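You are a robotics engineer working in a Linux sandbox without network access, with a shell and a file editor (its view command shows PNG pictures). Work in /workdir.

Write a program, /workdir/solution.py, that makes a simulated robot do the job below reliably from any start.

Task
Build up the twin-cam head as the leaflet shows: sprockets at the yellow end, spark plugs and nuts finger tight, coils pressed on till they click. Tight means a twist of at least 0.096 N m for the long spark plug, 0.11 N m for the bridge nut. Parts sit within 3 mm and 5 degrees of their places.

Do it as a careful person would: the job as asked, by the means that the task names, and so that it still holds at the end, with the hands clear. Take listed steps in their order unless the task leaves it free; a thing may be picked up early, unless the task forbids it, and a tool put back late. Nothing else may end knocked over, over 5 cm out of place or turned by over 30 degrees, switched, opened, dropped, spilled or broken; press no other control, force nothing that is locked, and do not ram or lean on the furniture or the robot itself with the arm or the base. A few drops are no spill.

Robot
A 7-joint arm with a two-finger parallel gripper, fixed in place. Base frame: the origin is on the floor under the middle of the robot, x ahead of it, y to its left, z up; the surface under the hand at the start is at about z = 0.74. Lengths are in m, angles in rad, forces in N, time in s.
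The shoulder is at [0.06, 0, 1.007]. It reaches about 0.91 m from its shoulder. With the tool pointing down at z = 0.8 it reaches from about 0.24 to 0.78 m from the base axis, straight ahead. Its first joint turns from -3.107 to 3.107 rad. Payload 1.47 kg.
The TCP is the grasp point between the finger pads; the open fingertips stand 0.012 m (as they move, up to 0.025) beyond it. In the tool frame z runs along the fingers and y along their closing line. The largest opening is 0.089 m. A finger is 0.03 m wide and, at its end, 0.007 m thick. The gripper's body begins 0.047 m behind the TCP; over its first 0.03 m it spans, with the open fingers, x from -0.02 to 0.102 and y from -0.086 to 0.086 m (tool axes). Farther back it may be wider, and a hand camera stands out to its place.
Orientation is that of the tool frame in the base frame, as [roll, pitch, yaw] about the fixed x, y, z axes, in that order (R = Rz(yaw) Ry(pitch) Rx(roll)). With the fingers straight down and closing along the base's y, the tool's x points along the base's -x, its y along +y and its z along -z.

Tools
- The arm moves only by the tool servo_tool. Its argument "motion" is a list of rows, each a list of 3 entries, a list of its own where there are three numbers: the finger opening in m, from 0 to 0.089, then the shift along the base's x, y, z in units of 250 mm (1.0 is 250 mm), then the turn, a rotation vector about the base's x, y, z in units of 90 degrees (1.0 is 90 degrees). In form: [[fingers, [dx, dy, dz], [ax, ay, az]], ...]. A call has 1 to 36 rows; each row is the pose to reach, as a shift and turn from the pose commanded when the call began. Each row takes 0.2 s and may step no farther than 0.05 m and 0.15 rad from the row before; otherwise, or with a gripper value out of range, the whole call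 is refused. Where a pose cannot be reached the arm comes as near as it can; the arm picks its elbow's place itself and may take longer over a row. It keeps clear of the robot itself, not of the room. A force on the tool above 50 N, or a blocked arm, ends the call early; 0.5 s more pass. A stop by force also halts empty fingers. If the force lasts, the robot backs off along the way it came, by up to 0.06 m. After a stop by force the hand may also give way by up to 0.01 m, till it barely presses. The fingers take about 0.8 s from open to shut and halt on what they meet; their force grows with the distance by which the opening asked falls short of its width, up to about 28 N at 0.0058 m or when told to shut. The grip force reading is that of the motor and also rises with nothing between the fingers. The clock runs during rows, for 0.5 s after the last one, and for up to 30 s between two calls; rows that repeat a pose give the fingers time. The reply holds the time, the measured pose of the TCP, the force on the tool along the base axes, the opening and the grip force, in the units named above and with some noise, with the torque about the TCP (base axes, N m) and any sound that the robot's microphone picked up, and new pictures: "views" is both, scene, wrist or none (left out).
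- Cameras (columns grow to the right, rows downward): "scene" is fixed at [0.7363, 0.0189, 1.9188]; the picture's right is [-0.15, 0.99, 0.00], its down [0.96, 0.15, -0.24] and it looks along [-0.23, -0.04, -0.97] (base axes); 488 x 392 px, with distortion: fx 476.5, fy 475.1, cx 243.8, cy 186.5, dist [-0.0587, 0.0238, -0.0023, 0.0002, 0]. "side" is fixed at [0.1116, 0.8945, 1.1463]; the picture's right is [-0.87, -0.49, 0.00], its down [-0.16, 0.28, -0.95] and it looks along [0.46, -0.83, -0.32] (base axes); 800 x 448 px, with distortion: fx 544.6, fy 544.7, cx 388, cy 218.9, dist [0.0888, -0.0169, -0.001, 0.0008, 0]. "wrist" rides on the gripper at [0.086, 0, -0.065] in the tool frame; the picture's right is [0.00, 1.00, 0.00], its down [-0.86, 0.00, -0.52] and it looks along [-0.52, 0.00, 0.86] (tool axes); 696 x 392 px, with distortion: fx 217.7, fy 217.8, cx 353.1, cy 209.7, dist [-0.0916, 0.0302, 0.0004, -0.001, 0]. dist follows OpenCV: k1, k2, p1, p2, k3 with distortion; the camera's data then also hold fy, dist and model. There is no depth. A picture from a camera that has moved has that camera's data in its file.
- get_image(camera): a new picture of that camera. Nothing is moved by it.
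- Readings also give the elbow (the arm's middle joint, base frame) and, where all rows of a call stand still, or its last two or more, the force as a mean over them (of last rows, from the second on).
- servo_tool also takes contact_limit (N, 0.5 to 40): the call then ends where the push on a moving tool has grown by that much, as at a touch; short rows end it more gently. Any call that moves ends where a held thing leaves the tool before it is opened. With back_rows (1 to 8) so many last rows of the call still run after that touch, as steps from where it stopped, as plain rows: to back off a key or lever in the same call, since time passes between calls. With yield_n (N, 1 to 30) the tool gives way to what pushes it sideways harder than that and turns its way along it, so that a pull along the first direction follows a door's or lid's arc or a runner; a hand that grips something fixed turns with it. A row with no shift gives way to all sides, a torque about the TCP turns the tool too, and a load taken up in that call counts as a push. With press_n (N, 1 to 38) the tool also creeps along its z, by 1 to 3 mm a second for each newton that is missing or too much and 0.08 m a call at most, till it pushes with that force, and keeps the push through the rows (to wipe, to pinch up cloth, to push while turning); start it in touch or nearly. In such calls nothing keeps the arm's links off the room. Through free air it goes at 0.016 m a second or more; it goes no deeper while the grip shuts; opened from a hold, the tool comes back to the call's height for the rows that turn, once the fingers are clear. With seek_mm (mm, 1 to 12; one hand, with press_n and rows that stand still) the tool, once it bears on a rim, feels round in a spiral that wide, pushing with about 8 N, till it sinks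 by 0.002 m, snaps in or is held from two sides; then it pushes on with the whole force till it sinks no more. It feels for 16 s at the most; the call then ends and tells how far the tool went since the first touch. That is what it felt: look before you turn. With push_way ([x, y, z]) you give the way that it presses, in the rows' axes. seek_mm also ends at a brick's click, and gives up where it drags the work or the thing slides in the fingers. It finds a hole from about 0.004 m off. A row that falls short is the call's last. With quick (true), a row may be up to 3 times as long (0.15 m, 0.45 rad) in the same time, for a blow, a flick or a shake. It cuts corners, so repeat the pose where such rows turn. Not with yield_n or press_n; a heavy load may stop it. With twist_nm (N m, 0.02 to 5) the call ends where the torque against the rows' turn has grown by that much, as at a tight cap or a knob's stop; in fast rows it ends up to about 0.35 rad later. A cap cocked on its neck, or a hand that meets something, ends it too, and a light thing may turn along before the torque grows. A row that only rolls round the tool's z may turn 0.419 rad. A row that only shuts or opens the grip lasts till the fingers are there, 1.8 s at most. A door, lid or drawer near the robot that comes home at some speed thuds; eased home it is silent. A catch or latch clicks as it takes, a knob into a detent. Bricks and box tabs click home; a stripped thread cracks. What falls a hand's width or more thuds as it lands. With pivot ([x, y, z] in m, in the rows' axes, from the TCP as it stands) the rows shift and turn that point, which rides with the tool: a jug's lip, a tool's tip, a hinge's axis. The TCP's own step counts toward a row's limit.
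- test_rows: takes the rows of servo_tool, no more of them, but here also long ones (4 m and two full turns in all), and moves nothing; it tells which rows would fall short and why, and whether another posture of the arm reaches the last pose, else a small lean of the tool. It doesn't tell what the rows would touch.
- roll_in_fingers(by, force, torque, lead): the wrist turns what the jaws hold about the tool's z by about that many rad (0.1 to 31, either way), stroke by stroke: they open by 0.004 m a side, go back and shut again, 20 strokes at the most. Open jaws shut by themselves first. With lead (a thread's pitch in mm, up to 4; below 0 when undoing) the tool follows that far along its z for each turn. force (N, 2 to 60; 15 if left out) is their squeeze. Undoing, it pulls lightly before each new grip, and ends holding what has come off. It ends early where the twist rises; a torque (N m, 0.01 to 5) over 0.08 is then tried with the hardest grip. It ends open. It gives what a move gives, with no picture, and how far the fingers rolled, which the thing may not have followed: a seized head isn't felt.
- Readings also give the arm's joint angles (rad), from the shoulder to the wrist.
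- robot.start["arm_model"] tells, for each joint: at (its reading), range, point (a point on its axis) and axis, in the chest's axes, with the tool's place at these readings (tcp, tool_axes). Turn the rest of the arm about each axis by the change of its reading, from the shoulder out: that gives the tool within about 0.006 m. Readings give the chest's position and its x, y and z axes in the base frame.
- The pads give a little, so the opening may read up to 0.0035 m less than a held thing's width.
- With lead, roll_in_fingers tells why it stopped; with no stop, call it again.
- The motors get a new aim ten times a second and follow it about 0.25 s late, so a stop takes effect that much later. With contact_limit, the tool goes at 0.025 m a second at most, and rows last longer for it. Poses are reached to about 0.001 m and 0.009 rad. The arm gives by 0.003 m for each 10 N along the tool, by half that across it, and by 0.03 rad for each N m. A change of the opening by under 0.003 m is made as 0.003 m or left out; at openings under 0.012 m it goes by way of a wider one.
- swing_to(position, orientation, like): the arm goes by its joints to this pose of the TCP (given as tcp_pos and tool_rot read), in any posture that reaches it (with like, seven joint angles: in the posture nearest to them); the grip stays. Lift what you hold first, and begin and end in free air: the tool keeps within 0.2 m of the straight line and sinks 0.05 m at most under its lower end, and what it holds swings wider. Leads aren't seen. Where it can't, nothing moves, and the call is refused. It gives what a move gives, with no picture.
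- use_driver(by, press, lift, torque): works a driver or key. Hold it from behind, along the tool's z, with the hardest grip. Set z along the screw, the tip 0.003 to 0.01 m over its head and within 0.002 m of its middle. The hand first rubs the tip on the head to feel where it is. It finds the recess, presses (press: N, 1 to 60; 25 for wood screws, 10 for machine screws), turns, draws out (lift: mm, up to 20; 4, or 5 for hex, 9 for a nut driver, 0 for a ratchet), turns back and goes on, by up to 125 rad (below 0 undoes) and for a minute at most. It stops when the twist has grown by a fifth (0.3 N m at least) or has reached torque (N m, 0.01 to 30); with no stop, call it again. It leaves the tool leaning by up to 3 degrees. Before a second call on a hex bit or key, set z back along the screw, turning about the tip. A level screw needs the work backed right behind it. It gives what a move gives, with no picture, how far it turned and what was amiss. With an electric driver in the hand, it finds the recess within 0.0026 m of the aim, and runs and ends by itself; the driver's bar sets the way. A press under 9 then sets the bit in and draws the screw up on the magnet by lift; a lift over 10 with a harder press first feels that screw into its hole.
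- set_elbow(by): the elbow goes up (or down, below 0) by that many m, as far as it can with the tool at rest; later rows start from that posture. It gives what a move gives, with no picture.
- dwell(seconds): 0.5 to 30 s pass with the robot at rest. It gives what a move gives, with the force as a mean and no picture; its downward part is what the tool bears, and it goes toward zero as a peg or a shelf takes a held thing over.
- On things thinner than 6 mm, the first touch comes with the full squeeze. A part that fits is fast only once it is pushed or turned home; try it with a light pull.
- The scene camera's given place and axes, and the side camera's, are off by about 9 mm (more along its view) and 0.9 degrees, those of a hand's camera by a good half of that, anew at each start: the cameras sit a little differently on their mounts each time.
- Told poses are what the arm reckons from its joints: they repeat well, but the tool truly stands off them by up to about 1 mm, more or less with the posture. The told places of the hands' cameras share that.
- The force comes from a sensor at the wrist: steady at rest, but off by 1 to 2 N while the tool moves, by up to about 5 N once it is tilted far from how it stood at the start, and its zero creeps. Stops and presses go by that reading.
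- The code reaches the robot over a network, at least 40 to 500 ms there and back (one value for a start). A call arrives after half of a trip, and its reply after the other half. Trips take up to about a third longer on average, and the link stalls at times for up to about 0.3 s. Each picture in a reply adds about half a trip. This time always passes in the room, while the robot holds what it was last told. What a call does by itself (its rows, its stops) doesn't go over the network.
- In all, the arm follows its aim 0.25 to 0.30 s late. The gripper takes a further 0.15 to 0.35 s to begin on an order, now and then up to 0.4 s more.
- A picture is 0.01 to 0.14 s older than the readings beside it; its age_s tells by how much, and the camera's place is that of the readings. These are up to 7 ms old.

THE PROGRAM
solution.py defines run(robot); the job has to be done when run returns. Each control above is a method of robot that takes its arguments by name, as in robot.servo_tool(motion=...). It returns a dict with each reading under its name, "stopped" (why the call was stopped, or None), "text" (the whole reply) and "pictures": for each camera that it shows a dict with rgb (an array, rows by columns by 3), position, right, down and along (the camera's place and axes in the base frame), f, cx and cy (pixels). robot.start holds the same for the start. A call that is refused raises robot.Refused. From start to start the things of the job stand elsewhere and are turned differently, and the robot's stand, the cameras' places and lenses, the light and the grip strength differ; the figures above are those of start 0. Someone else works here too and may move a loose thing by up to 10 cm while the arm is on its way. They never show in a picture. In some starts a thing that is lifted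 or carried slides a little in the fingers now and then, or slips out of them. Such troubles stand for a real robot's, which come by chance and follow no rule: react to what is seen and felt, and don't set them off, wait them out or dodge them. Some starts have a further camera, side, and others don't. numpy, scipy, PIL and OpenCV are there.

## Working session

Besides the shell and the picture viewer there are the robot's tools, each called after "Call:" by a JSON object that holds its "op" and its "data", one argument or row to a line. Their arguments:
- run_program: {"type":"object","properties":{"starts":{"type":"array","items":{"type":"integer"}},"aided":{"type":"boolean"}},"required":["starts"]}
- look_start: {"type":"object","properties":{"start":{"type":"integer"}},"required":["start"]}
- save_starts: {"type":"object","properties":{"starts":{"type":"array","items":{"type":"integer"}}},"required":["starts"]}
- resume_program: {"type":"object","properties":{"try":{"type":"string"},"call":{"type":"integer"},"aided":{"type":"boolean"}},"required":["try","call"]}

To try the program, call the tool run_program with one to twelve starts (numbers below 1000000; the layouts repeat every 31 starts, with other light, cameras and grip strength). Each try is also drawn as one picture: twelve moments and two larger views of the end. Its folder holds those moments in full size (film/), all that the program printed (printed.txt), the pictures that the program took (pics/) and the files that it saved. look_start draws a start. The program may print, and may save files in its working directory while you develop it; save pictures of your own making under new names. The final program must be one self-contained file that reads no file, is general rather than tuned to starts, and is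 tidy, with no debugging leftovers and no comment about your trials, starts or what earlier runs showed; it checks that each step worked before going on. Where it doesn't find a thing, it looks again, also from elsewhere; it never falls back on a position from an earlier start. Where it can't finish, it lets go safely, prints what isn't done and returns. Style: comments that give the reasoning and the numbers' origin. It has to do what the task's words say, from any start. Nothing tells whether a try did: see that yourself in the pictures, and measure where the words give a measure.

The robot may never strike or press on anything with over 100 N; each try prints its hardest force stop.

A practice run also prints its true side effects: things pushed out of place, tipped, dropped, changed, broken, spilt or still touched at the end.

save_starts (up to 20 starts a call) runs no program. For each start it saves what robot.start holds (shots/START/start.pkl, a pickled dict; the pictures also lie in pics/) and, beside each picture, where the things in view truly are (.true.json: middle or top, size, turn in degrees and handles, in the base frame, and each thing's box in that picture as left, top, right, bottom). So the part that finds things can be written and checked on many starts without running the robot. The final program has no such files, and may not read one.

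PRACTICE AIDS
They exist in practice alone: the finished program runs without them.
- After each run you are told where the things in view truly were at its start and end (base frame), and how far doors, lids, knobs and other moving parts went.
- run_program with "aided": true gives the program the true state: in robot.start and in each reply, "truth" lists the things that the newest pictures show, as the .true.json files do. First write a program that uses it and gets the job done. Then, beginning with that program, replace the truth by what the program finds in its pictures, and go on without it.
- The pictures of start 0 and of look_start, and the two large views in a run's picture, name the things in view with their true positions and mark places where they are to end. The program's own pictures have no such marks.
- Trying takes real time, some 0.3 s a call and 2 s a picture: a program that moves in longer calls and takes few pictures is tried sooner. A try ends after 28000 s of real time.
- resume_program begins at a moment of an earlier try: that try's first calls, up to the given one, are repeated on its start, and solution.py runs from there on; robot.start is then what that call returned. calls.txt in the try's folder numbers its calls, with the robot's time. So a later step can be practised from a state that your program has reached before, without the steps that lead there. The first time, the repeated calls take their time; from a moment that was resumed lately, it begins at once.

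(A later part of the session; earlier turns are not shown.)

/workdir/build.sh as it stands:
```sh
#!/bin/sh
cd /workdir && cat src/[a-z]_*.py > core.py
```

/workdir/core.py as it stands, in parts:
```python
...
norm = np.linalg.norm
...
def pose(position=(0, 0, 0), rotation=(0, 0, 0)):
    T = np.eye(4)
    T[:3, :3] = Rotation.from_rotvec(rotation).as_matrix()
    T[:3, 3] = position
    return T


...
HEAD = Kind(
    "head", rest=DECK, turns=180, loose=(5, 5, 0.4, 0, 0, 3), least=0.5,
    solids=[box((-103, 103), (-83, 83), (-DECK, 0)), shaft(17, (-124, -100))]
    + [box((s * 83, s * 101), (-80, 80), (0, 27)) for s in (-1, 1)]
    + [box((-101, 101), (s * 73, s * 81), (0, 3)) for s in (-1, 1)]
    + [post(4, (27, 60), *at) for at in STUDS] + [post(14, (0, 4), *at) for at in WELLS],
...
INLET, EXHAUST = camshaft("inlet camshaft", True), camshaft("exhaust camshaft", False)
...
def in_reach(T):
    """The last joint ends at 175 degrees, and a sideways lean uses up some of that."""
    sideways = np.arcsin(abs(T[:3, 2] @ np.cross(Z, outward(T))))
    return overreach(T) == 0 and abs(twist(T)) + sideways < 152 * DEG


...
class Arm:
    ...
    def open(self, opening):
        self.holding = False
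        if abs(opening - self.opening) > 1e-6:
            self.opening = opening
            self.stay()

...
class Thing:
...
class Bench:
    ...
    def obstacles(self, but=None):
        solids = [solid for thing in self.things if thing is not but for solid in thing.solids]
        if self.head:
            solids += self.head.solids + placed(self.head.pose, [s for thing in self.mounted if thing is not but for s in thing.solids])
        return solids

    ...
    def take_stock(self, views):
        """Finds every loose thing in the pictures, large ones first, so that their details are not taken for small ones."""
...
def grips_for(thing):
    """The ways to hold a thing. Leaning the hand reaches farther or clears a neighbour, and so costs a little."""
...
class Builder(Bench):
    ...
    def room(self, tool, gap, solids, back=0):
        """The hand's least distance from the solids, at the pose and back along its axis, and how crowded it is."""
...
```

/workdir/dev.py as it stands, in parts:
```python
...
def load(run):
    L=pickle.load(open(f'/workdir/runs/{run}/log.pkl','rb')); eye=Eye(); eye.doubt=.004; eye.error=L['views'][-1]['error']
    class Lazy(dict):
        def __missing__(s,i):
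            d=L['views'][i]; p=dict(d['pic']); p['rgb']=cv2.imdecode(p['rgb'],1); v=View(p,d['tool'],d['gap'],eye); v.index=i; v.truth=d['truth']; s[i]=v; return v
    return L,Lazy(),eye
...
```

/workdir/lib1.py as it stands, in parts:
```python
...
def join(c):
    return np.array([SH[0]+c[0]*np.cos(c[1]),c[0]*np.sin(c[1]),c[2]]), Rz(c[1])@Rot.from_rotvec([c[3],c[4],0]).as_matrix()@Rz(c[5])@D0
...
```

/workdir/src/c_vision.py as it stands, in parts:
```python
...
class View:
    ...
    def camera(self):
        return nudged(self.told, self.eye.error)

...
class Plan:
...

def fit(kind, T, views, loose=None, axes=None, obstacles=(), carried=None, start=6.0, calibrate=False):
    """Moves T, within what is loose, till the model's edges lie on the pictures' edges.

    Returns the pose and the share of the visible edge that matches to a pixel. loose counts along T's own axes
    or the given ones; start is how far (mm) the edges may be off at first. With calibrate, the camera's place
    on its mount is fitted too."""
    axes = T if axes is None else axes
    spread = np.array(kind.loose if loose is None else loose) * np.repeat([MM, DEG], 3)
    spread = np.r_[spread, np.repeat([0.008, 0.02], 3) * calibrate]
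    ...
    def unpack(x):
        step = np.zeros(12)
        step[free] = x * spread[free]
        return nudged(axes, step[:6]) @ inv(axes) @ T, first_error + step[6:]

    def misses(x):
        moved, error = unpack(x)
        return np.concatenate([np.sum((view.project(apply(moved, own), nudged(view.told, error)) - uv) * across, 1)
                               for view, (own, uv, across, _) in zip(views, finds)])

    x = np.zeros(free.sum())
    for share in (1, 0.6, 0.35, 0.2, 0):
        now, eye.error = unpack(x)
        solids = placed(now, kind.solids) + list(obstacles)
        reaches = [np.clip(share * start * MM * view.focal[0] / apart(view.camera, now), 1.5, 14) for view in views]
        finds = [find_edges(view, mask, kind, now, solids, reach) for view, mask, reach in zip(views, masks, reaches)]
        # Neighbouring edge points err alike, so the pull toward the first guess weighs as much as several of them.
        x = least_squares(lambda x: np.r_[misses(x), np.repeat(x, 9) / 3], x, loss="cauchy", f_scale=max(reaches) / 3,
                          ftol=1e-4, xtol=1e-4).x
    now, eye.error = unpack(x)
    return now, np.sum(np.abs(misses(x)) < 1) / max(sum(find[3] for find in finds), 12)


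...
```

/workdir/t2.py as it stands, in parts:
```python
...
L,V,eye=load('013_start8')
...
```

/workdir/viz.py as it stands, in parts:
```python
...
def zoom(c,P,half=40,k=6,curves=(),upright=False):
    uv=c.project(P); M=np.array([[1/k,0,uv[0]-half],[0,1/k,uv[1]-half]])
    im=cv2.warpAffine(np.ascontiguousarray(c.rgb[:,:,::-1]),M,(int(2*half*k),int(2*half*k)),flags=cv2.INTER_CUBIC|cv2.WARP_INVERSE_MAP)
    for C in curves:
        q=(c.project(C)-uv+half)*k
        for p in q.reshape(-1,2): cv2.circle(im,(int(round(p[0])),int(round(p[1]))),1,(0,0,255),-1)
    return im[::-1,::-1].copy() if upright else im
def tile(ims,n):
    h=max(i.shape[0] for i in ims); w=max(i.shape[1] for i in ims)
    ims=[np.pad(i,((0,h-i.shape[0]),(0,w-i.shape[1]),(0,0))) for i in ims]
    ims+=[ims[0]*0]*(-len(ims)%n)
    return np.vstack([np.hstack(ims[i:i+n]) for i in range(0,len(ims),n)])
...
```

```bash
cd /workdir && cat src/f_job.py
```

```text
# ---------------------------------------------------------------- grips

@dataclass
class Grip:
    tool: np.ndarray        # in the thing's frame
    width: float            # mm between the pads
    spare: float            # mm by which the fingers stand wider on their way down
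    cost: float
    mounts: bool            # fit to mount the thing with; the others only serve to move it to a handier place


def is_upright(T):
    return T[2, 2] > 0.85


def grips_for(thing):
    """The ways to hold a thing. Leaning the hand reaches farther or clears a neighbour, and so costs a little."""
    def family(point, width, yaws, pitches=(0,), rolls=(0,), depth=0, spare=9, cost=0.0, mounts=True, frame=pose()):
        return [Grip(frame @ shift(*point) @ turn(Z, yaw * DEG) @ DOWN @ turn(X, roll * DEG) @ shift(z=depth)
                     @ turn(Y, pitch * DEG) @ shift(z=-TIP), width, spare,
                     cost + abs(pitch - pitches[0]) / 30 + abs(roll) / 20, mounts)
                for yaw, pitch, roll in product(yaws, pitches, rolls)]

    kind, ends = thing.kind, (0, 180)
    if kind is TAPPET:          # 12 mm of it stay above the deck
        return family((0, 0, 3.5), 28, ROUND) + family((0, 0, 1), 28, ROUND, (15, -15, 30, -30, 45), mounts=False)
    if kind is PLUG:            # by the ceramic
        return family((0, 0, 1), 11, ROUND, spare=12) + family((0, 0, 6), 11, ROUND, (15, -15, 30, -30), spare=12, cost=2)
    if kind is NUT:             # above the flange
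        return (family((0, 0, 5), 13, ROUND, spare=11) + family((0, 0, 6), 13, ROUND, (15, -15), spare=11, mounts=False)
                + [Grip(grip.tool @ shift(x=-7 * s), 13, 11, 1, False) for s in (-1, 1)
                   for grip in family((0, 0, 5.5), 13, ROUND, (30 * s,))])
    if kind is BRIDGE:
        return ([grip for x in (0, -20, 20) for grip in family((x, 0, -1), 18, ends, (0, 15, -15, 30), cost=abs(x) / 30)]
                + [grip for x in (0, -25, 25, -45, 45) for grip in
                   family((x, 0, 1), 18, ends, (0, 15, -15, 30, -30), (0, 8, -8, 15, -15), cost=abs(x) / 30, mounts=False)])
    if kind in (INLET, EXHAUST):        # by the shaft between the middle lobes, where the fingers just fit
        level = turn(Y, -np.arcsin(-thing.pose[2, 0]))
        return (family((0, 0, 0), 18.4, ends, rolls=(0, 10, -10), depth=8, spare=34)
                + family((0, 0, 0), 18.4, ends, rolls=(0, 10, -10, 20, -20, 30, -30, 40, -40), depth=6, spare=30, mounts=False)
                + family((0, 0, 0), 18.4, ends, rolls=(0, 15, -15, 30, -30), depth=6, spare=30, cost=1, mounts=False, frame=level))
    if is_upright(thing.pose):          # a standing coil: by the flats of its head
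        return family((0, 0, 29), 32, ends, (0, 15, -15, 30, -30), spare=12)
    # A lying coil is taken with the hand leaning over its head, so that the hand leans as much once it stands.
    along = thing.pose[:3, 2]
    level = pose(thing.pose[:3, 3])
    level[:3, :3] = np.c_[along, unit(np.cross(Z, along)), np.cross(along, unit(np.cross(Z, along)))]
    frame, rolls = inv(thing.pose) @ level, (0, 15, -15, 30, -30)
    return ([grip for x in (-20, -14, -27) for grip in
             family((x, 0, 0), 21.5, (180,), (45, 38, 52), rolls, depth=-1, spare=12, cost=abs(x + 20) / 20, frame=frame)]
            + [grip for x in (5, -10, -25) for grip in
               family((x, 0, 0), 22, ends, (0, 20, -20, 40), rolls, depth=4, spare=12, cost=abs(x - 5) / 30, mounts=False, frame=frame)])


@dataclass
class Seat:
    """A place on the head. turns are the yaws that are as good as any other; entry is how far (mm) the thing
    sinks from the first touch it can make; release is by how many mm the fingers open to leave it."""
    kind: Kind
    pose: np.ndarray
    turns: tuple
    entry: float
    release: float


# Heights over the deck follow from the sizes: the plug as it stands on its thread, the nut on the stud's tip,
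# the coil as it hangs loose on the plug.
SEATS = ([Seat(PLUG, shift(*at, 33), ROUND, 38, 8) for at in WELLS]
         + [Seat(TAPPET, shift(*at, -1), ROUND, 14, 7) for at in BORES]
         + [Seat(INLET, shift(0, -45, 27), (0,), 14, 8), Seat(EXHAUST, shift(0, 45, 27), (0,), 14, 8)]
         + [Seat(BRIDGE, shift(x, 0, 38.5) @ turn(Z, np.pi / 2), (0, 180), 33, 6) for x in both(92)]
         + [Seat(NUT, shift(*at, 57.4), ROUND, 3, 8) for at in STUDS]
         + [Seat(COIL, shift(*at, 96) @ turn(Z, -np.pi / 2), ROUND, 20, 12) for at in WELLS])


# ---------------------------------------------------------------- the job

class Builder(Bench):
    def __init__(self, arm):
        super().__init__(arm)
        self.held = self.grip = None

    def room(self, tool, gap, solids, back=0):
        """The hand's least distance from the solids, at the pose and back along its axis, and how crowded it is."""
        points = apply(tool, np.vstack(hand_points(round(gap))))
        if points[:, 2].min() < self.table + 0.001:
            return -1, 0
        points = np.vstack([points - tool[:3, 2] * mm * MM for mm in np.linspace(0, back, 1 + back // 20)])
        gaps = distance(points[points[:, 2] < self.table + 0.3], solids, 0.012)
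        return gaps.min(), np.sqrt(np.sum((1 - gaps / 0.012) ** 4)) / 4

    def ranked(self, options, solids, least, back=0):
        """Of (cost, tool pose, gap in mm, anything), those in reach that leave room: the handiest first."""
        queue = [(cost + 0.15 * abs(twist(tool)), i, False) for i, (cost, tool, _, _) in enumerate(options)
                 if in_reach(tool) and in_reach(raised(tool, 40)) and in_reach(tool @ shift(z=-60))]
        heapq.heapify(queue)
        while queue:
            cost, i, is_checked = heapq.heappop(queue)
            if is_checked:
                yield options[i]
                continue
            gap, crowding = self.room(*options[i][1:3], solids, back)
            if gap >= least * MM:
                heapq.heappush(queue, (cost + crowding, i, True))

    def picks(self, thing, mounts):
        options = [(grip.cost, thing.pose @ grip.tool, grip.width + grip.spare, grip)
                   for grip in grips_for(thing) if grip.mounts == mounts or grip.mounts and not mounts]
        return (option[3] for option in self.ranked(options, self.obstacles(thing) + thing.solids, 1.0, back=60))

    def way_onto(self, seat, grip):
        """The best of the seat's equal poses for a thing held in this grip, in the head's frame."""
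        poses = [seat.pose @ turn(Z, angle * DEG) for angle in seat.turns]
        options = [(0, self.head.pose @ T @ grip.tool, grip.width + seat.release, T) for T in poses]
        options = [option for option in options if in_reach(raised(option[1], seat.entry + 12))]
        return next((option[3] for option in self.ranked(options, self.obstacles(), -2.5, back=40)), None)

    def mounting_grip(self, thing, seat):
        return next((grip for grip in self.picks(thing, True) if self.way_onto(seat, grip) is not None), None)

    def spare_places(self, thing):
        """Poses in which the thing could lie on the open mat, well within reach and clear of all else."""
        kind = thing.kind
        solids = self.obstacles(thing)
        rest = shift(z=kind.rest)
        if kind in (INLET, EXHAUST):        # on the sprocket's rim and the far journal
            rest = shift(z=23.5) @ turn(Y, -6 * DEG)
        elif kind.name == "coil":           # on its head and the boot's end, the same side up as now
            rest = shift(z=14) @ turn(Y, 87 * DEG) @ turn(Z, np.pi - np.arctan2(thing.pose[2, 1], thing.pose[2, 0]))
        points = skin(kind.solids, 0.012)
        inside = cv2.distanceTransform(self.mat.astype(np.uint8), cv2.DIST_L2, 3) * Plan.CELL
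        spots = [pose((SHOULDER * (1, 1, 0)) + self.table * Z, Z * angle * DEG) @ shift(x=radius)
                 for radius in range(340, 661, 40) for angle in range(-64, 65, 4)]
        for spot in sorted(spots, key=lambda T: apart(T, thing.pose) + 2 * abs(apart(T, pose(SHOULDER)) - 0.58)):
            for yaw in (180, 135, -135, 90, -90, 0)[:6 if kind.turns else 1]:
                T = spot @ turn(Z, yaw * DEG) @ rest
                at = apply(T, points)
                cells = ((at[:, :2] - self.plan.low) / Plan.CELL).astype(int)
                if inside[tuple(cells.T)].min() > 0.05 and distance(at, solids, 0.05).min() >= 0.04:
                    yield T

    def way_aside(self, thing, grip, seat=None):
        """Where a thing in this grip can be put down, if need be so that it can then be taken to the seat."""
        solids = self.obstacles(thing)
        for _, T in zip(range(40), self.spare_places(thing)):
            for goal in [T @ turn(Z, a * DEG) for a in ((0,) if thing.kind.turns else ROUND)]:
                tool = goal @ grip.tool
                if (thing.kind.turns or abs(twist(tool) - twist(thing.pose @ grip.tool)) < 0.5) and any(
                        self.ranked([(0, tool, grip.width + grip.spare, None)], solids, 8, back=60)):
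                    if seat is None or self.mounting_grip(Thing(thing.kind, goal), seat):
                        return goal
                    break
        return None

    def look_closely(self, thing):
        """Finds the thing anew, as somebody may have moved it, and returns the close pictures."""
        kind, point = thing.kind, thing.pose[:3, 3]
        views = [self.look_at(point, range_=0.22 if kind in (INLET, EXHAUST) else 0.18)]
        lift = (thing.pose[2, 3] - self.table) / MM - kind.rest
        plan = Plan(views, self.table, point[:2] - 0.2, point[:2] + 0.2)
        near = norm(plan.grid - point[:2], axis=-1) < 0.02
        if not plan.match(kind, near, round(lift), most=1):
            raise Trouble(f"the {kind.name} is no longer where it was")
        if kind.loose[2] > 1:               # it may lie on something: look from both sides for its height and slope
            side = unit(np.cross(Z, thing.pose[:3, 0 if is_upright(thing.pose) else 2]))
            views += [self.look_at(point, Z + 0.6 * s * side, 0.2) for s in (-1, 1)]
        self.refit(thing, views, 8)
        return views

    def refit(self, thing, views, start):
        T, share = fit(thing.kind, thing.pose, views, axes=level_axes(thing), obstacles=self.obstacles(thing), start=start)
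        if share < 0.4:
            raise Trouble(f"the {thing.kind.name} does not look as expected")
        thing.pose = turned_to_connector(T, views) if thing.kind.name == "coil" else T

    def take(self, thing, grip, views):
        arm = self.arm
        self.travel(thing.pose @ grip.tool @ shift(z=-60))
        arm.open((grip.width + grip.spare) * MM)
        view = arm.look()
        if fit(thing.kind, thing.pose, [view], axes=level_axes(thing), obstacles=self.obstacles(thing), start=3)[1] < 0.3:
            raise Trouble(f"the {thing.kind.name} has been moved")
        thing.pose = fit(thing.kind, thing.pose, views + [view], axes=level_axes(thing), obstacles=self.obstacles(thing), start=2)[0]
        tool = thing.pose @ grip.tool
        arm.move(tool @ shift(z=-45), speed=0.1)
        if arm.feel(tool):
            raise Trouble(f"the fingers touched something beside the {thing.kind.name}")
        arm.settle(tool)
        arm.shut()
        if not -3 < arm.gap / MM - grip.width < 3:
            gap = arm.gap / MM
            arm.open((grip.width + grip.spare) * MM)
            raise Trouble(f"the fingers shut to {gap:.0f} mm on the {thing.kind.name}")
        self.things.remove(thing)
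        self.held, self.grip = thing, grip
        self.carried = skin(placed(inv(grip.tool), thing.kind.solids), 0.005)
        arm.move(raised(arm.tool, 40), speed=0.1)

    def let_go(self, by):
        self.arm.open(self.arm.gap + by * MM)
        self.held = self.carried = None

    def back_off(self, by=70):
        self.arm.move(self.arm.tool @ shift(z=-30), climb(self.arm.tool @ shift(z=-30), self.arm.tool[2, 3] + by * MM)[-1], speed=0.12)

    def put_down(self, goal):
        arm, thing, grip = self.arm, self.held, self.grip
        self.travel(raised(goal @ grip.tool, 25))
        arm.feel(raised(goal @ grip.tool, -8), force=4)
        thing.pose = arm.tool @ inv(grip.tool)
        self.let_go(grip.spare)
        self.things.append(thing)
        self.back_off()

    def fetch(self, seat):
        """Ends with a thing for the seat in the hand; one that lies badly is first moved to a handier place."""
        things = [thing for thing in self.things if thing.kind.name == seat.kind.name]
        if not things:
            raise Trouble(f"no {seat.kind.name} is in sight")
        things.sort(key=lambda thing: apart(thing.pose, pose(SHOULDER)))
        thing = next((thing for thing in things if self.mounting_grip(thing, seat)), None)
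        if thing is None:
            thing = next((thing for thing in things if any(self.picks(thing, False))), things[0])
        for _ in range(3):
            views = self.look_closely(thing)
            grip = self.mounting_grip(thing, seat)
            if grip:
                return self.take(thing, grip, views)
            for _, grip in zip(range(6), self.picks(thing, False)):
                goal = self.way_aside(thing, grip, seat)
                if goal is not None:
                    self.take(thing, grip, views)
                    self.put_down(goal)
                    break
            else:
                break
        raise Trouble(f"there is no way to take the {thing.kind.name}")

    def locate_head(self, views):
        T, share = fit(HEAD, self.head.pose, views, loose=(2, 2, 0.3, 0, 0, 1), obstacles=self.obstacles(), carried=self.carried, start=3)
        self.head.pose = T

    def check_grip(self, view):
        """Things may slide between the pads: along the fingers, across them, and round the closing line."""
        kind, tool = self.held.kind, self.arm.tool
        T, share = fit(kind, tool @ inv(self.grip.tool), [view], loose=(2, 0.5, 2, 0, 3, 0), axes=tool @ shift(z=TIP - 8), start=5)

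    def insert(self, seat):
        """Lowers the held thing onto its seat by touch; where it stops on a rim, the hand feels round for the way in."""
        arm, grip = self.arm, self.grip
        T = self.way_onto(seat, grip)
        self.travel(climb(self.head.pose @ T @ grip.tool, (self.head.pose @ T @ grip.tool)[2, 3] + (seat.entry + 22) * MM)[-1])
        view = arm.look()
        self.locate_head([view])
        self.check_grip(view)
        goal = self.head.pose @ T @ grip.tool
        arm.settle(raised(goal, seat.entry + 4))
        arm.feel(raised(goal, -5))
        if arm.tool[2, 3] - goal[2, 3] > 0.002:
            arm.stay(2, press_n=8, seek_mm=4, push_way=[0, 0, -1])
            arm.feel(raised(arm.tool, -5 - (arm.tool[2, 3] - goal[2, 3]) / MM))
        height = (arm.tool[2, 3] - goal[2, 3]) / MM
        if height > 2.5:
            arm.move(raised(goal, seat.entry + 20), speed=0.08)
            raise Trouble(f"the {seat.kind.name} stops {height:.0f} mm short of its seat")
        return T

    def screw(self, torque, expected):
        """Rolls the held plug or nut down its thread (both have a pitch of 1.25 mm) till the twist is reached."""
        arm = self.arm
        centre = arm.tool.copy()
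        self.held = self.carried = None
        arm.holding = False
        end = raised(centre, -expected * 1.25 / (2 * np.pi))
        yaws = [a for a in np.arange(-140, 141, 4) * DEG]
        clear = np.array([self.room(end @ turn(Z, a - twist(end)), self.grip.width + 8, self.obstacles())[0] > -0.0005 for a in yaws])
        first, stroke = None, expected + 8
        if not clear.all():
            runs = np.flatnonzero(np.diff(np.r_[0, clear, 0])).reshape(-1, 2)
            low, high = max(runs, key=lambda run: run[1] - run[0] - abs(yaws[run[0]]) / 100)
            stroke = min(yaws[high - 1] - yaws[low], 2 * np.pi / 3)
            stroke = np.pi / 3 * (stroke // (np.pi / 3)) or stroke
            first = (yaws[low] + yaws[high - 1] - stroke) / 2
        rolled = 0
        while rolled < 1.6 * expected:
            if first is not None:
                if rolled:
                    arm.move(pose(np.r_[centre[:2, 3], arm.tool[2, 3]]) @ pose(rotation=spin(pose(), centre)) @ turn(Z, first - twist(centre)))
                else:
                    arm.open((self.grip.width + 8) * MM)
                    arm.move(*arc(arm.tool, centre @ turn(Z, first - twist(centre))))
            stopped = arm.note(arm.robot.roll_in_fingers(by=float(min(stroke, 31)), lead=1.25, torque=torque))
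            arm.opening = arm.gap
            rolled += float(arm.reply["fingers rolled"])
            if stopped and "torque" in stopped:
                return rolled
        raise Trouble("the thread does not come tight")

    def press_on(self, seat, T):
        """Takes the loose coil by its head, turns the connector to the inlet side and presses it home."""
        arm = self.arm
        coil = Thing(STANDING_COIL, self.head.pose @ T)
        point = apply(coil.pose, 0.03 * Z)
        views = [self.look_at(point, self.head.pose[:3, :3] @ way, 0.17) for way in ((0, -0.7, 1), (0.6, 0.5, 1), (-0.6, 0.5, 1))]
        coil.pose = turned_to_connector(fit(COIL, coil.pose, views, loose=(2, 2, 10, 2, 2, 0), obstacles=self.obstacles(), start=8)[0], views)
        goal = self.head.pose @ seat.pose
        goal[2, 3] = coil.pose[2, 3]
        now = goal @ turn(Z, heading(coil.pose) - heading(goal))
        grip = min(grips_for(coil), key=lambda grip: 9 * grip.cost + max(abs(twist(P @ grip.tool)) for P in (now, goal)))
        self.travel(raised(now @ grip.tool, 45))
        arm.open((grip.width + 16) * MM)
        arm.look()
        if arm.feel(now @ grip.tool):
            raise Trouble("the fingers touched the coil's top")
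        arm.shut()
        arm.move(*arc(arm.tool, goal @ grip.tool))
        arm.look()
        for force in (10, 20, 30, 38):
            arm.stay(10, press_n=force)
            arm.look()
        self.let_go(12)
        return inv(self.head.pose) @ arm.tool @ inv(grip.tool)

    def mount(self, seat):
        self.fetch(seat)
        T = self.insert(seat)
        kind = seat.kind
        if kind is PLUG:
            self.screw(0.15, 25.6)
            T = raised(T, -5)
        elif kind is NUT:
            self.screw(0.17, 37.5)
            T = raised(T, -7.9)
        else:
            self.let_go(seat.release)
        self.back_off()
        if kind is COIL:
            self.mounted.append(Thing(kind, T))
            T = self.press_on(seat, T)
            self.mounted.pop()
            self.back_off()
        self.mounted.append(Thing(kind, T))
        view = self.arm.look()
        fit(kind, self.head.pose @ T, [view], loose=(0.3, 0.3, 3, 0, 0, 0), obstacles=self.obstacles(), start=4)

    def recover(self):
        if self.held and self.arm.holding:
            self.put_down(self.way_aside(self.held, self.grip))
        self.held = self.carried = None
        self.arm.move(*climb(self.arm.tool, self.table + 0.29))
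        self.take_stock(self.sweep())


def level_axes(thing):
    """The frame in which a kind's looseness counts: for a lying coil, the one with x up whatever its roll."""
    if thing.kind is COIL:
        return thing.pose @ turn(Z, np.arctan2(thing.pose[2, 1], thing.pose[2, 0]))
    return thing.pose


def run(robot):
    builder = Builder(Arm(robot))
    views = builder.sweep()
    builder.calibrate(views)
    builder.take_stock(views)
    for seat in SEATS:
        for attempt in range(3):
            try:
                builder.mount(seat)
                break
            except Trouble as trouble:
                print(f"{seat.kind.name}: {trouble}")
                builder.recover()
        else:
            return
```

```bash
cd /workdir && cat dev.py t2.py data.py viz.py; cat solution.py; ls runs 2>/dev/null | head -30
```

```text
"""development harness: logs views and fits"""
import sys,pickle,time,traceback
sys.path.insert(0,'/workdir')
import numpy as np, core, cv2
from core import *
np.set_printoptions(precision=4,suppress=True,linewidth=170)
LOG=dict(views=[],fits=[]); F=None
def log(*a):
    print(*a,file=F,flush=True)
def install(robot):
    global F
    F=open('log.txt','w')
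    look0=Arm.look
    def look(self):
        v=look0(self); v.index=len(LOG['views']); p=dict(self.reply['pictures']['wrist']); p['rgb']=cv2.imencode('.png',p['rgb'])[1]
        LOG['views'].append(dict(pic=p,tool=v.tool,gap=v.gap,truth=self.reply.get('truth'),time=self.reply['time'],q=self.reply['joint angles'],who=sys._getframe(1).f_code.co_name,error=self.eye.error.copy()))
        log('  look',v.index,sys._getframe(1).f_code.co_name,round(self.reply['time']),v.tool[:3,3],'q',np.round(self.reply['joint angles'],2)); return v
    Arm.look=look
    fit0=core.fit
    def fit(kind,T,views,**k):
        T2,share=fit0(kind,T,views,**k); who=sys._getframe(1).f_code.co_name
        LOG['fits'].append(dict(kind=[n for n,v in vars(core).items() if v is kind][0],T0=T.copy(),T=T2.copy(),views=[v.index for v in views],share=share,who=who,k={a:b for a,b in k.items() if a!='carried'},error=views[0].eye.error.copy()))
        if who!='take_stock': log('  fit',len(LOG['fits'])-1,who,kind.name,[v.index for v in views],T2[:3,3],'d',np.round((T2-T)[:3,3]*1000,1),np.round(spin(T,T2)/DEG,1),'share',round(share,2))
        return T2,share
    core.fit=fit
    note0=Arm.note
    def note(self,r):
        if r['stopped'] or 'out of reach' in r['text'] or 'sound' in r['text'] or 'click' in r['text']:
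            log('  stop',sys._getframe(2).f_code.co_name,round(r['time']),r['tcp_pos'],'F',r['wrist_force'],'g',r['finger_gap'],r['stopped'],extra(r))
        return note0(self,r)
    Arm.note=note
    sw=robot.swing_to
    def swing_to(**k):
        try: return sw(**k)
        except robot.Refused as e: log('  REFUSED',e,np.round(k['position'],3),np.round(k['like'],2)); raise
    robot.swing_to=swing_to
def extra(o):
    return [l[:200] for l in o['text'].split('\n') if l.split(':')[0] not in ('time','tcp_pos','tool_rot','wrist_force','ft_torque','finger_gap','grasp_force','joint angles','elbow','chest position','chest axes',"joints allow a turn about the tool's z of") and not (o['stopped'] and o['stopped'] in l)]
def save():
    pickle.dump(LOG,open('log.pkl','wb'))
def load(run):
    L=pickle.load(open(f'/workdir/runs/{run}/log.pkl','rb')); eye=Eye(); eye.doubt=.004; eye.error=L['views'][-1]['error']
    class Lazy(dict):
        def __missing__(s,i):
            d=L['views'][i]; p=dict(d['pic']); p['rgb']=cv2.imdecode(p['rgb'],1); v=View(p,d['tool'],d['gap'],eye); v.index=i; v.truth=d['truth']; s[i]=v; return v
    return L,Lazy(),eye
def trace(cls,*names):
    for n in names:
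        def wrapit(f,n=n):
            def g(self,*a,**k):
                t=time.time(); arm=getattr(self,'arm',self); lab=''
                if a and hasattr(a[0],'kind'): lab=a[0].kind.name+' '+str(np.round(a[0].pose[:3,3],4))
                if n=='take': T=a[0].pose@a[1].tool; lab+=f' z{np.round(T[:3,2],2)} twist {twist(T)/DEG:.0f} mounts {a[1].mounts}'
                if n in('mount','take','recover','put_down'): log('>>',n,lab,round(arm.reply['time']))
                try: r=f(self,*a,**k)
                except Trouble as e:
                    if n in('mount','recover'): log('!! TROUBLE',n,e)
                    raise
                if n=='take_stock':
                    for th in self.things: log('   ',th.kind.name,th.pose[:3,3],round(heading(th.pose@inv(th.kind.stance))/DEG))
                if n=='calibrate': log('eye',arm.eye.error,'table',round(self.table,4),'head',self.head.pose[:3,3],round(heading(self.head.pose)/DEG,2))
                if n in('shut','insert','screw','stay') and (n!='stay' or 'press_n' in k): log('  ',n,k or '',arm.tool[:3,3],'gap',arm.gap,'F',arm.reply['wrist_force'],'T',arm.reply['ft_torque'],r if n=='screw' else '',extra(arm.reply))
                if n=='mount': log('   real',round(time.time()-t))
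                return r
            return g
        setattr(cls,n,wrapit(getattr(cls,n)))
def main(robot):
    install(robot); trace(Builder,'mount','take','recover','put_down','take_stock','calibrate','insert','screw'); trace(Arm,'shut','stay')
    try: core.run(robot)
    finally: save()
from dev import *
import lib1
L,V,eye=load('013_start8')
class FakeArm: pass
a=FakeArm(); a.eye=eye; a.gap=.089; a.tool=V[0].tool
b=Builder(a); b.table=.7419; b.head=Thing(HEAD,L['head']); t=time.time(); b.take_stock([V[i] for i in range(10)]); print(time.time()-t)
for T in (V[0].tool,V[7].tool,V[10].tool): print(np.round(posture(T),3),lib1.ik(T[:3,3],T[:3,:3])[0])
for seat in SEATS:
    ths=[th for th in b.things if th.kind.name==seat.kind.name]; th=ths[0]; t=time.time()
    g=b.mounting_grip(th,seat); s=''
    if not g:
        for g in b.picks(th,False):
            goal=b.way_aside(th,g,seat)
            if goal is not None: s=f'aside {goal[:3,3]}'; break
    if g is None: print(th.kind.name,'NONE'); 
    else:
        T=th.pose@g.tool; W=b.way_onto(seat,g) if not s else None
        print(th.kind.name,th.pose[:3,3],'z',np.round(T[:3,2],2),round(twist(T)/DEG),np.round(b.room(T,g.width+g.spare,b.obstacles()),4),s or (round(twist(b.head.pose@W@g.tool)/DEG),np.round(b.room(b.head.pose@W@g.tool,g.width+seat.release,b.obstacles()),4)),round(time.time()-t,1))
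    b.things.remove(th); b.mounted.append(Thing(seat.kind,raised(seat.pose,{PLUG:-5,NUT:-8,COIL:-15}.get(seat.kind,0))))
import glob,json,cv2,numpy as np
def pics(run):
    out=[]
    for f in sorted(glob.glob(f'/workdir/runs/{run}/pics/*_wrist.json'))[1:]:
        p=json.load(open(f)); p['rgb']=np.ascontiguousarray(cv2.imread(f[:-5]+'.png')[...,::-1]); out.append(p)
    return out
from lib1 import *
def ortho(c,o,ax,ay,w,h,res=.00025,grid=.01):
    # picture of the plane through o spanned by ax (right), ay (up)
    xs=np.arange(-w/2,w/2+1e-9,res); ys=np.arange(h/2,-h/2-1e-9,-res)
    P=np.array(o)+xs[None,:,None]*np.array(ax)+ys[:,None,None]*np.array(ay)
    uv=c.project(P).astype(np.float32)
    im=cv2.remap(np.ascontiguousarray(c.rgb[:,:,::-1]),uv[...,0],uv[...,1],cv2.INTER_CUBIC)
    if grid:
        for x in np.arange(-int(w/2/grid),int(w/2/grid)+1)*grid:
            for y in np.arange(-int(h/2/grid),int(h/2/grid)+1)*grid:
                p=(int(round((x+w/2)/res)),int(round((h/2-y)/res)))
                cv2.drawMarker(im,p,(0,0,255) if abs(x)<1e-6 or abs(y)<1e-6 else (0,255,255),cv2.MARKER_CROSS,5,1)
    return im
def zoom(c,P,half=40,k=6,curves=(),upright=False):
    uv=c.project(P); M=np.array([[1/k,0,uv[0]-half],[0,1/k,uv[1]-half]])
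    im=cv2.warpAffine(np.ascontiguousarray(c.rgb[:,:,::-1]),M,(int(2*half*k),int(2*half*k)),flags=cv2.INTER_CUBIC|cv2.WARP_INVERSE_MAP)
    for C in curves:
        q=(c.project(C)-uv+half)*k
        for p in q.reshape(-1,2): cv2.circle(im,(int(round(p[0])),int(round(p[1]))),1,(0,0,255),-1)
    return im[::-1,::-1].copy() if upright else im
def tile(ims,n):
    h=max(i.shape[0] for i in ims); w=max(i.shape[1] for i in ims)
    ims=[np.pad(i,((0,h-i.shape[0]),(0,w-i.shape[1]),(0,0))) for i in ims]
    ims+=[ims[0]*0]*(-len(ims)%n)
    return np.vstack([np.hstack(ims[i:i+n]) for i in range(0,len(ims),n)])
def circle(c,r,n=48):
    t=np.arange(n)*2*np.pi/n; return np.array(c)+r*np.c_[np.cos(t),np.sin(t),0*t]
import sys
sys.path.insert(0,'/workdir')
import dev
def run(robot):
    dev.main(robot)
003_start0
004_start0
005_start0
006_start0
007_start0
008_start0
009_start0
010_start0
011_start0
011_start1
011_start10
011_start3
011_start4
011_start6
011_start7
011_start8
012_start0
013_start8
```

```bash
cd /workdir && python - <<'EOF'
import re
p='src/c_vision.py'; s=open(p).read()
old=s[s.index("        # Neighbouring edge points err alike"):s.index("    now, eye.error = unpack(x)\n    return now")]
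new='''        x = least_squares(lambda x: np.r_[softened(misses(x), max(reaches) / 3), x], x, ftol=1e-4, xtol=1e-4).x
'''
s=s.replace(old,new)
s=s.replace('''def fit(kind, T, views''','''def softened(misses, scale):
    """Misses beyond the scale belong to some other edge, and count for less and less (Cauchy's loss)."""
    return np.sign(misses) * scale * np.sqrt(np.log1p((misses / scale) ** 2))


def fit(kind, T, views''')
open(p,'w').write(s)
p='dev.py'; s=open(p).read()
s=s.replace("eye.error=L['views'][-1]['error']","eye.error=L['fits'][-1]['error']")
open(p,'w').write(s)
EOF
./build.sh; sed -i 's/b.table=.7419/b.table=.741/' t2.py; python t2.py
```

```text
16.92769694328308
[ 0.975 -0.156  0.     2.188  0.     0.566 -0.005] [ 0.9779 -0.157  -0.001   2.1874  0.0068  0.5672 -0.011 ]
[-0.002 -0.446  0.     2.291  0.     0.996 -0.003] [-0.0012 -0.4467 -0.0001  2.2914  0.0004  0.997  -0.0034]
[-0.001  0.147  0.     1.914  0.     1.081 -2.354] [-0.0012  0.1459 -0.      1.914  -0.0005  1.0821 -2.354 ]
spark plug [ 0.3964 -0.1558  0.789 ] z [-0.  0. -1.] 5 [0.0046 0.5666] (4, array([0.012, 0.   ])) 0.3
spark plug [ 0.4104 -0.2143  0.789 ] z [-0. -0. -1.] -1 [0.0046 0.5666] (-4, array([0.012, 0.   ])) 0.3
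tappet [0.4426 0.434  0.7538] z [ 0. -0. -1.] 4 [0.0045 0.6424] (3, array([0.0032, 1.339 ])) 0.6
tappet [0.3724 0.0359 0.7539] z [ 0. -0. -1.] 7 [0.0045 0.6422] (2, array([0.0032, 1.3384])) 0.5
tappet [0.4044 0.1287 0.7539] z [ 0. -0. -1.] -10 [0.0045 0.6422] (-3, array([0.001 , 1.5107])) 0.6
tappet [0.4381 0.3837 0.7538] z [ 0. -0. -1.] 0 [0.0045 0.6422] (-2, array([0.001 , 1.5101])) 0.6
tappet [0.7192 0.1254 0.7539] z [ 0. -0. -1.] -64 [0.0045 0.656 ] (82, array([0.0002, 1.5813])) 0.6
tappet [0.7984 0.259  0.7539] z [ 0.48  0.13 -0.87] 4 [0.0045 0.6973] aside [0.4213 0.4013 0.754 ] 0.6
tappet [0.681  0.4933 0.7539] z [ 0.35  0.35 -0.87] -6 [0.0045 0.6956] aside [0.4213 0.4013 0.754 ] 0.5
tappet [0.3322 0.2854 0.7541] z [ 0. -0. -1.] 1 [0.0045 0.6422] (69, array([0.0002, 1.5741])) 0.6
inlet camshaft [ 0.5999 -0.3195  0.785 ] z [ 0. -0. -1.] 60 [0.004  0.5325] (90, array([0.0072, 0.1393])) 0.1
exhaust camshaft NONE
bridge [0.4691 0.2937 0.7522] z [-0. -0. -1.] 38 [0.0045 1.0838] (10, array([0.0107, 0.0082])) 0.1
bridge [0.4414 0.2155 0.752 ] z [ 0. -0. -1.] 28 [0.0045 1.0835] (-10, array([-0.0017,  1.457 ])) 0.1
nut [0.5055 0.3844 0.741 ] z [ 0. -0. -1.] -4 [0.0046 0.5224] (-3, array([0.0069, 0.1203])) 0.2
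nut [0.4605 0.5067 0.7409] z [ 0. -0. -1.] 7 [0.0046 0.5224] (-6, array([0.0069, 0.1203])) 0.2
nut [0.4697 0.3339 0.741 ] z [ 0. -0. -1.] -6 [0.0046 0.5224] (33, array([0.0057, 0.1603])) 0.2
nut [0.3621 0.348  0.741 ] z [ 0. -0. -1.] 4 [0.0046 0.5224] (-54, array([0.0057, 0.1603])) 0.3
coil [ 0.3927 -0.2969  0.7621] z [ 0.5  -0.39 -0.77] -3 [0.0015 1.1003] (-45, array([0.012, 0.   ])) 0.3
coil [ 0.5098 -0.5017  0.7541] z [ 0.17 -0.05 -0.98] -30 [0.005  0.6794] aside [ 0.4749 -0.4607  0.755 ] 0.3
```

```bash
cd /workdir && cat > t3.py <<'EOF'
from dev import *
L,V,eye=load('013_start8')
class FakeArm: pass
a=FakeArm(); a.eye=eye; a.gap=.089; a.tool=V[0].tool
b=Builder(a); b.table=.741; b.head=Thing(HEAD,L['head']); b.take_stock([V[i] for i in range(10)])
for th in b.things:
    if 'cam' in th.kind.name or th.kind.name in('cradle','coil','rack','leaflet'): print(th.kind.name,th.pose[:3,3],th.pose[:3,0],th.pose[:3,2])
th=[t for t in b.things if t.kind is EXHAUST][0]
for g in grips_for(th)[:12]:
    T=th.pose@g.tool; print(np.round(T[:3,2],2),in_reach(T),np.round(b.room(T,g.width+g.spare,b.obstacles(th),60),4),np.round(b.room(T,g.width+g.spare,th.solids,60),4))
import json
for t in json.load(open('shots/8/pics/000_scene.true.json'))['things'] if 0 else V[0].truth+V[4].truth+V[5].truth: 
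    if 'cam' in t['name'] or 'coil' in t['name']: print(t)
EOF
python t3.py; ls shots/8 shots/8/pics
```

```text
leaflet [ 0.781 -0.036  0.741] [0.9962 0.0872 0.    ] [0. 0. 1.]
cradle [ 0.6435 -0.319   0.741 ] [0.0087 1.     0.    ] [0. 0. 1.]
rack [ 0.4195 -0.249   0.741 ] [ 0.2334 -0.9724  0.    ] [0. 0. 1.]
inlet camshaft [ 0.5999 -0.3195  0.785 ] [-0.0053 -1.      0.0004] [-0.      0.0004  1.    ]
exhaust camshaft [ 0.7895 -0.3764  0.7683] [ 0.6595 -0.7483  0.0717] [-0.0479  0.0533  0.9974]
coil [ 0.3927 -0.2969  0.7621] [-0.6108 -0.7724  0.1739] [-0.7868  0.6168 -0.0237]
coil [ 0.5098 -0.5017  0.7541] [0.2716 0.948  0.166 ] [ 0.9378 -0.2995  0.1756]
[ 0.05 -0.05 -1.  ] False [0.012 0.   ] [0.004  0.5397]
[ 0.18  0.06 -0.98] False [0.012 0.   ] [0.0028 0.5713]
[-0.08 -0.17 -0.98] False [0.012 0.   ] [0.0028 0.5713]
[ 0.05 -0.05 -1.  ] False [0.012 0.   ] [0.004  0.5397]
[-0.08 -0.17 -0.98] False [0.012 0.   ] [0.0028 0.5713]
[ 0.18  0.06 -0.98] False [0.012 0.   ] [0.0028 0.5713]
[ 0.05 -0.05 -1.  ] False [0.012 0.   ] [0.002  0.8216]
[ 0.18  0.06 -0.98] False [0.012 0.   ] [0.0008 0.8536]
[-0.08 -0.17 -0.98] False [0.012 0.   ] [0.0008 0.8536]
[ 0.3   0.18 -0.94] False [0.0038 0.1304] [0.0003 0.8795]
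[-0.21 -0.28 -0.94] False [0.012 0.   ] [0.0003 0.8795]
[ 0.42  0.28 -0.86] False [0.0004 0.459 ] [0.0007 0.7003]
{'name': 'inlet camshaft', 'centre': [0.599, -0.338, 0.783], 'size': [0.246, 0.071, 0.071], 'yaw': -90.0, 'tilt': 0, 'foot_top_z': [0.748, 0.819]}
{'name': 'exhaust camshaft', 'centre': [0.795, -0.384, 0.768], 'size': [0.229, 0.071, 0.071], 'yaw': -49.0, 'tilt': 4, 'foot_top_z': [0.724, 0.811]}
{'name': 'cam bridge', 'centre': [0.441, 0.215, 0.752], 'size': [0.018, 0.16, 0.025], 'yaw': -89.0, 'tilt': 0, 'foot_top_z': [0.74, 0.765]}
{'name': 'cam bridge', 'centre': [0.469, 0.293, 0.752], 'size': [0.018, 0.16, 0.025], 'yaw': -92.0, 'tilt': 0, 'foot_top_z': [0.74, 0.765]}
{'name': 'pencil coil', 'centre': [0.389, -0.302, 0.762], 'size': [0.032, 0.043, 0.094], 'yaw': 140.0, 'tilt': 97, 'foot_top_z': [0.74, 0.783]}
{'name': 'pencil coil', 'centre': [0.509, -0.494, 0.754], 'size': [0.032, 0.043, 0.094], 'yaw': 161.0, 'tilt': 86, 'foot_top_z': [0.735, 0.773]}
{'name': 'inlet camshaft', 'centre': [0.599, -0.338, 0.783], 'size': [0.246, 0.071, 0.071], 'yaw': -90.0, 'tilt': 0, 'foot_top_z': [0.748, 0.819]}
{'name': 'exhaust camshaft', 'centre': [0.795, -0.384, 0.768], 'size': [0.229, 0.071, 0.071], 'yaw': -49.0, 'tilt': 4, 'foot_top_z': [0.724, 0.811]}
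{'name': 'cam bridge', 'centre': [0.441, 0.215, 0.752], 'size': [0.018, 0.16, 0.025], 'yaw': -89.0, 'tilt': 0, 'foot_top_z': [0.74, 0.765]}
{'name': 'cam bridge', 'centre': [0.469, 0.293, 0.752], 'size': [0.018, 0.16, 0.025], 'yaw': -92.0, 'tilt': 0, 'foot_top_z': [0.74, 0.765]}
{'name': 'pencil coil', 'centre': [0.389, -0.302, 0.762], 'size': [0.032, 0.043, 0.094], 'yaw': 140.0, 'tilt': 97, 'foot_top_z': [0.74, 0.783]}
{'name': 'pencil coil', 'centre': [0.509, -0.494, 0.754], 'size': [0.032, 0.043, 0.094], 'yaw': 161.0, 'tilt': 86, 'foot_top_z': [0.735, 0.773]}
{'name': 'inlet camshaft', 'centre': [0.599, -0.338, 0.783], 'size': [0.246, 0.071, 0.071], 'yaw': -90.0, 'tilt': 0, 'foot_top_z': [0.748, 0.819]}
{'name': 'exhaust camshaft', 'centre': [0.795, -0.384, 0.768], 'size': [0.229, 0.071, 0.071], 'yaw': -49.0, 'tilt': 4, 'foot_top_z': [0.724, 0.811]}
{'name': 'cam bridge', 'centre': [0.441, 0.215, 0.752], 'size': [0.018, 0.16, 0.025], 'yaw': -89.0, 'tilt': 0, 'foot_top_z': [0.74, 0.765]}
{'name': 'cam bridge', 'centre': [0.469, 0.293, 0.752], 'size': [0.018, 0.16, 0.025], 'yaw': -92.0, 'tilt': 0, 'foot_top_z': [0.74, 0.765]}
{'name': 'pencil coil', 'centre': [0.389, -0.302, 0.762], 'size': [0.032, 0.043, 0.094], 'yaw': 140.0, 'tilt': 97, 'foot_top_z': [0.74, 0.783]}
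{'name': 'pencil coil', 'centre': [0.509, -0.494, 0.754], 'size': [0.032, 0.043, 0.094], 'yaw': 161.0, 'tilt': 86, 'foot_top_z': [0.735, 0.773]}
shots/8:
pics
start.pkl

shots/8/pics:
000_scene.json
000_scene.png
000_scene.true.json
000_side.json
000_side.png
000_side.true.json
000_wrist.json
000_wrist.png
000_wrist.true.json
```

```bash
cd /workdir && cat > t4.py <<'EOF'
import json,glob,numpy as np
for s in range(21):
    seen={}
    for cam in ('scene','side','wrist'):
        try: j=json.load(open(f'shots/{s}/pics/000_{cam}.true.json'))
        except: continue
        for t in (j['things'] if isinstance(j,dict) else j): seen[(t['name'],tuple(t.get('centre',t.get('top',()))))]=t
    out=[]
    for t in seen.values():
        if 'camshaft' in t['name']:
            c=np.array(t['centre']); b=np.degrees(np.arctan2(c[1],c[0]-.06)); r=np.hypot(c[0]-.06,c[1])
            out.append(f"{t['name'][:3]} r{r:.3f} b{b:.0f} rel{(t['yaw']-b+180)%360-180:.0f} z{c[2]:.3f} tilt{t['tilt']}")
    print(s,' | '.join(sorted(out)))
EOF
python t4.py
cat > t5.py <<'EOF'
from dev import *
import viz
L,V,eye=load('013_start8')
P=np.array([.7895,-.3764,.768])
ims=[]
for i in sorted(range(10),key=lambda i:norm(V[i].camera[:3,3]-P))[:3]:
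    ims.append(viz.zoom(V[i],P,half=80,k=3))
cv2.imwrite('v/a.png',viz.tile(ims,3))
EOF
python t5.py; grep -n -i "cam" runs/010_start0/printed.txt | head; grep -rn "wrist_force\|F " runs/009_start0/printed.txt | head -5
```

```text
0 exh r0.720 b-26 rel-64 z0.783 tilt0 | inl r0.645 b-31 rel-59 z0.783 tilt0
1 exh r0.737 b-33 rel173 z0.768 tilt8 | inl r0.569 b-39 rel-50 z0.783 tilt0
2 exh r0.606 b-25 rel-65 z0.783 tilt0 | inl r0.530 b-30 rel-60 z0.783 tilt0
3 exh r0.695 b-29 rel-83 z0.783 tilt0 | inl r0.607 b-31 rel-81 z0.783 tilt0
4 exh r0.718 b-17 rel-66 z0.783 tilt0 | inl r0.641 b-21 rel-62 z0.783 tilt0
5 exh r0.759 b-33 rel178 z0.768 tilt8 | inl r0.579 b-39 rel-51 z0.783 tilt0
6 exh r0.710 b-29 rel-58 z0.783 tilt0 | inl r0.641 b-34 rel-53 z0.783 tilt0
7 exh r0.637 b-30 rel159 z0.768 tilt8 | inl r0.480 b-36 rel-44 z0.783 tilt0
8 exh r0.829 b-28 rel-21 z0.768 tilt4 | inl r0.636 b-32 rel-58 z0.783 tilt0
9 exh r0.713 b-34 rel-59 z0.783 tilt0 | inl r0.642 b-39 rel-54 z0.783 tilt0
10 exh r0.772 b-35 rel-57 z0.783 tilt0 | inl r0.704 b-40 rel-52 z0.783 tilt0
11 exh r0.727 b-30 rel-30 z0.768 tilt4 | inl r0.585 b-35 rel-42 z0.783 tilt0
12 exh r0.650 b-34 rel-66 z0.783 tilt0 | inl r0.573 b-39 rel-61 z0.783 tilt0
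13 exh r0.676 b-23 rel-47 z0.783 tilt0 | inl r0.619 b-29 rel-41 z0.783 tilt0
14 exh r0.847 b-26 rel129 z0.764 tilt6 | inl r0.619 b-25 rel-65 z0.783 tilt0
15 exh r0.656 b-26 rel118 z0.764 tilt6 | inl r0.565 b-38 rel-53 z0.783 tilt0
16 exh r0.685 b-25 rel171 z0.768 tilt8 | inl r0.494 b-26 rel-76 z0.783 tilt0
17 exh r0.851 b-28 rel-44 z0.764 tilt6 | inl r0.665 b-38 rel-49 z0.783 tilt0
18 exh r0.753 b-50 rel-51 z0.783 tilt0 | inl r0.692 b-55 rel-46 z0.783 tilt0
19 exh r0.730 b-33 rel-63 z0.783 tilt0 | inl r0.655 b-37 rel-59 z0.783 tilt0
20 exh r0.792 b-35 rel175 z0.768 tilt8 | inl r0.641 b-42 rel-51 z0.783 tilt0
2:up 317.5 [0.4755, 0.1957, 1.0003] F [-0.1, -0.6, -1.3] T [0.09, -0.04, 0.01] g 0.018 27.6 None
4:touch 323.7 [0.5702, -0.1425, 0.8825] F [-1.0, 0.1, 1.2] T [0.03, 0.09, -0.01] g 0.018 28.2 stopped in row 1: the force on the tool changed by as much as was asked; the commanded pose now lies on the row's line, as far along as the tool got
6:up 335.7 [0.437, 0.1234, 0.9998] F [0.0, -0.3, -1.5] T [0.05, -0.03, 0.01] g 0.018 28.2 None
8:touch 342.9 [0.5697, 0.0414, 0.8824] F [0.0, -0.2, -0.2] T [0.05, -0.1, 0.01] g 0.018 28.3 stopped in row 1: the force on the tool changed by as much as was asked; the commanded pose now lies on the row's line, as far along as the tool got
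10:up 354.9 [0.3476, 0.4024, 1.0009] F [0.0, -0.3, -0.3] T [0.05, -0.02, 0.02] g 0.0132 27.9 None
```

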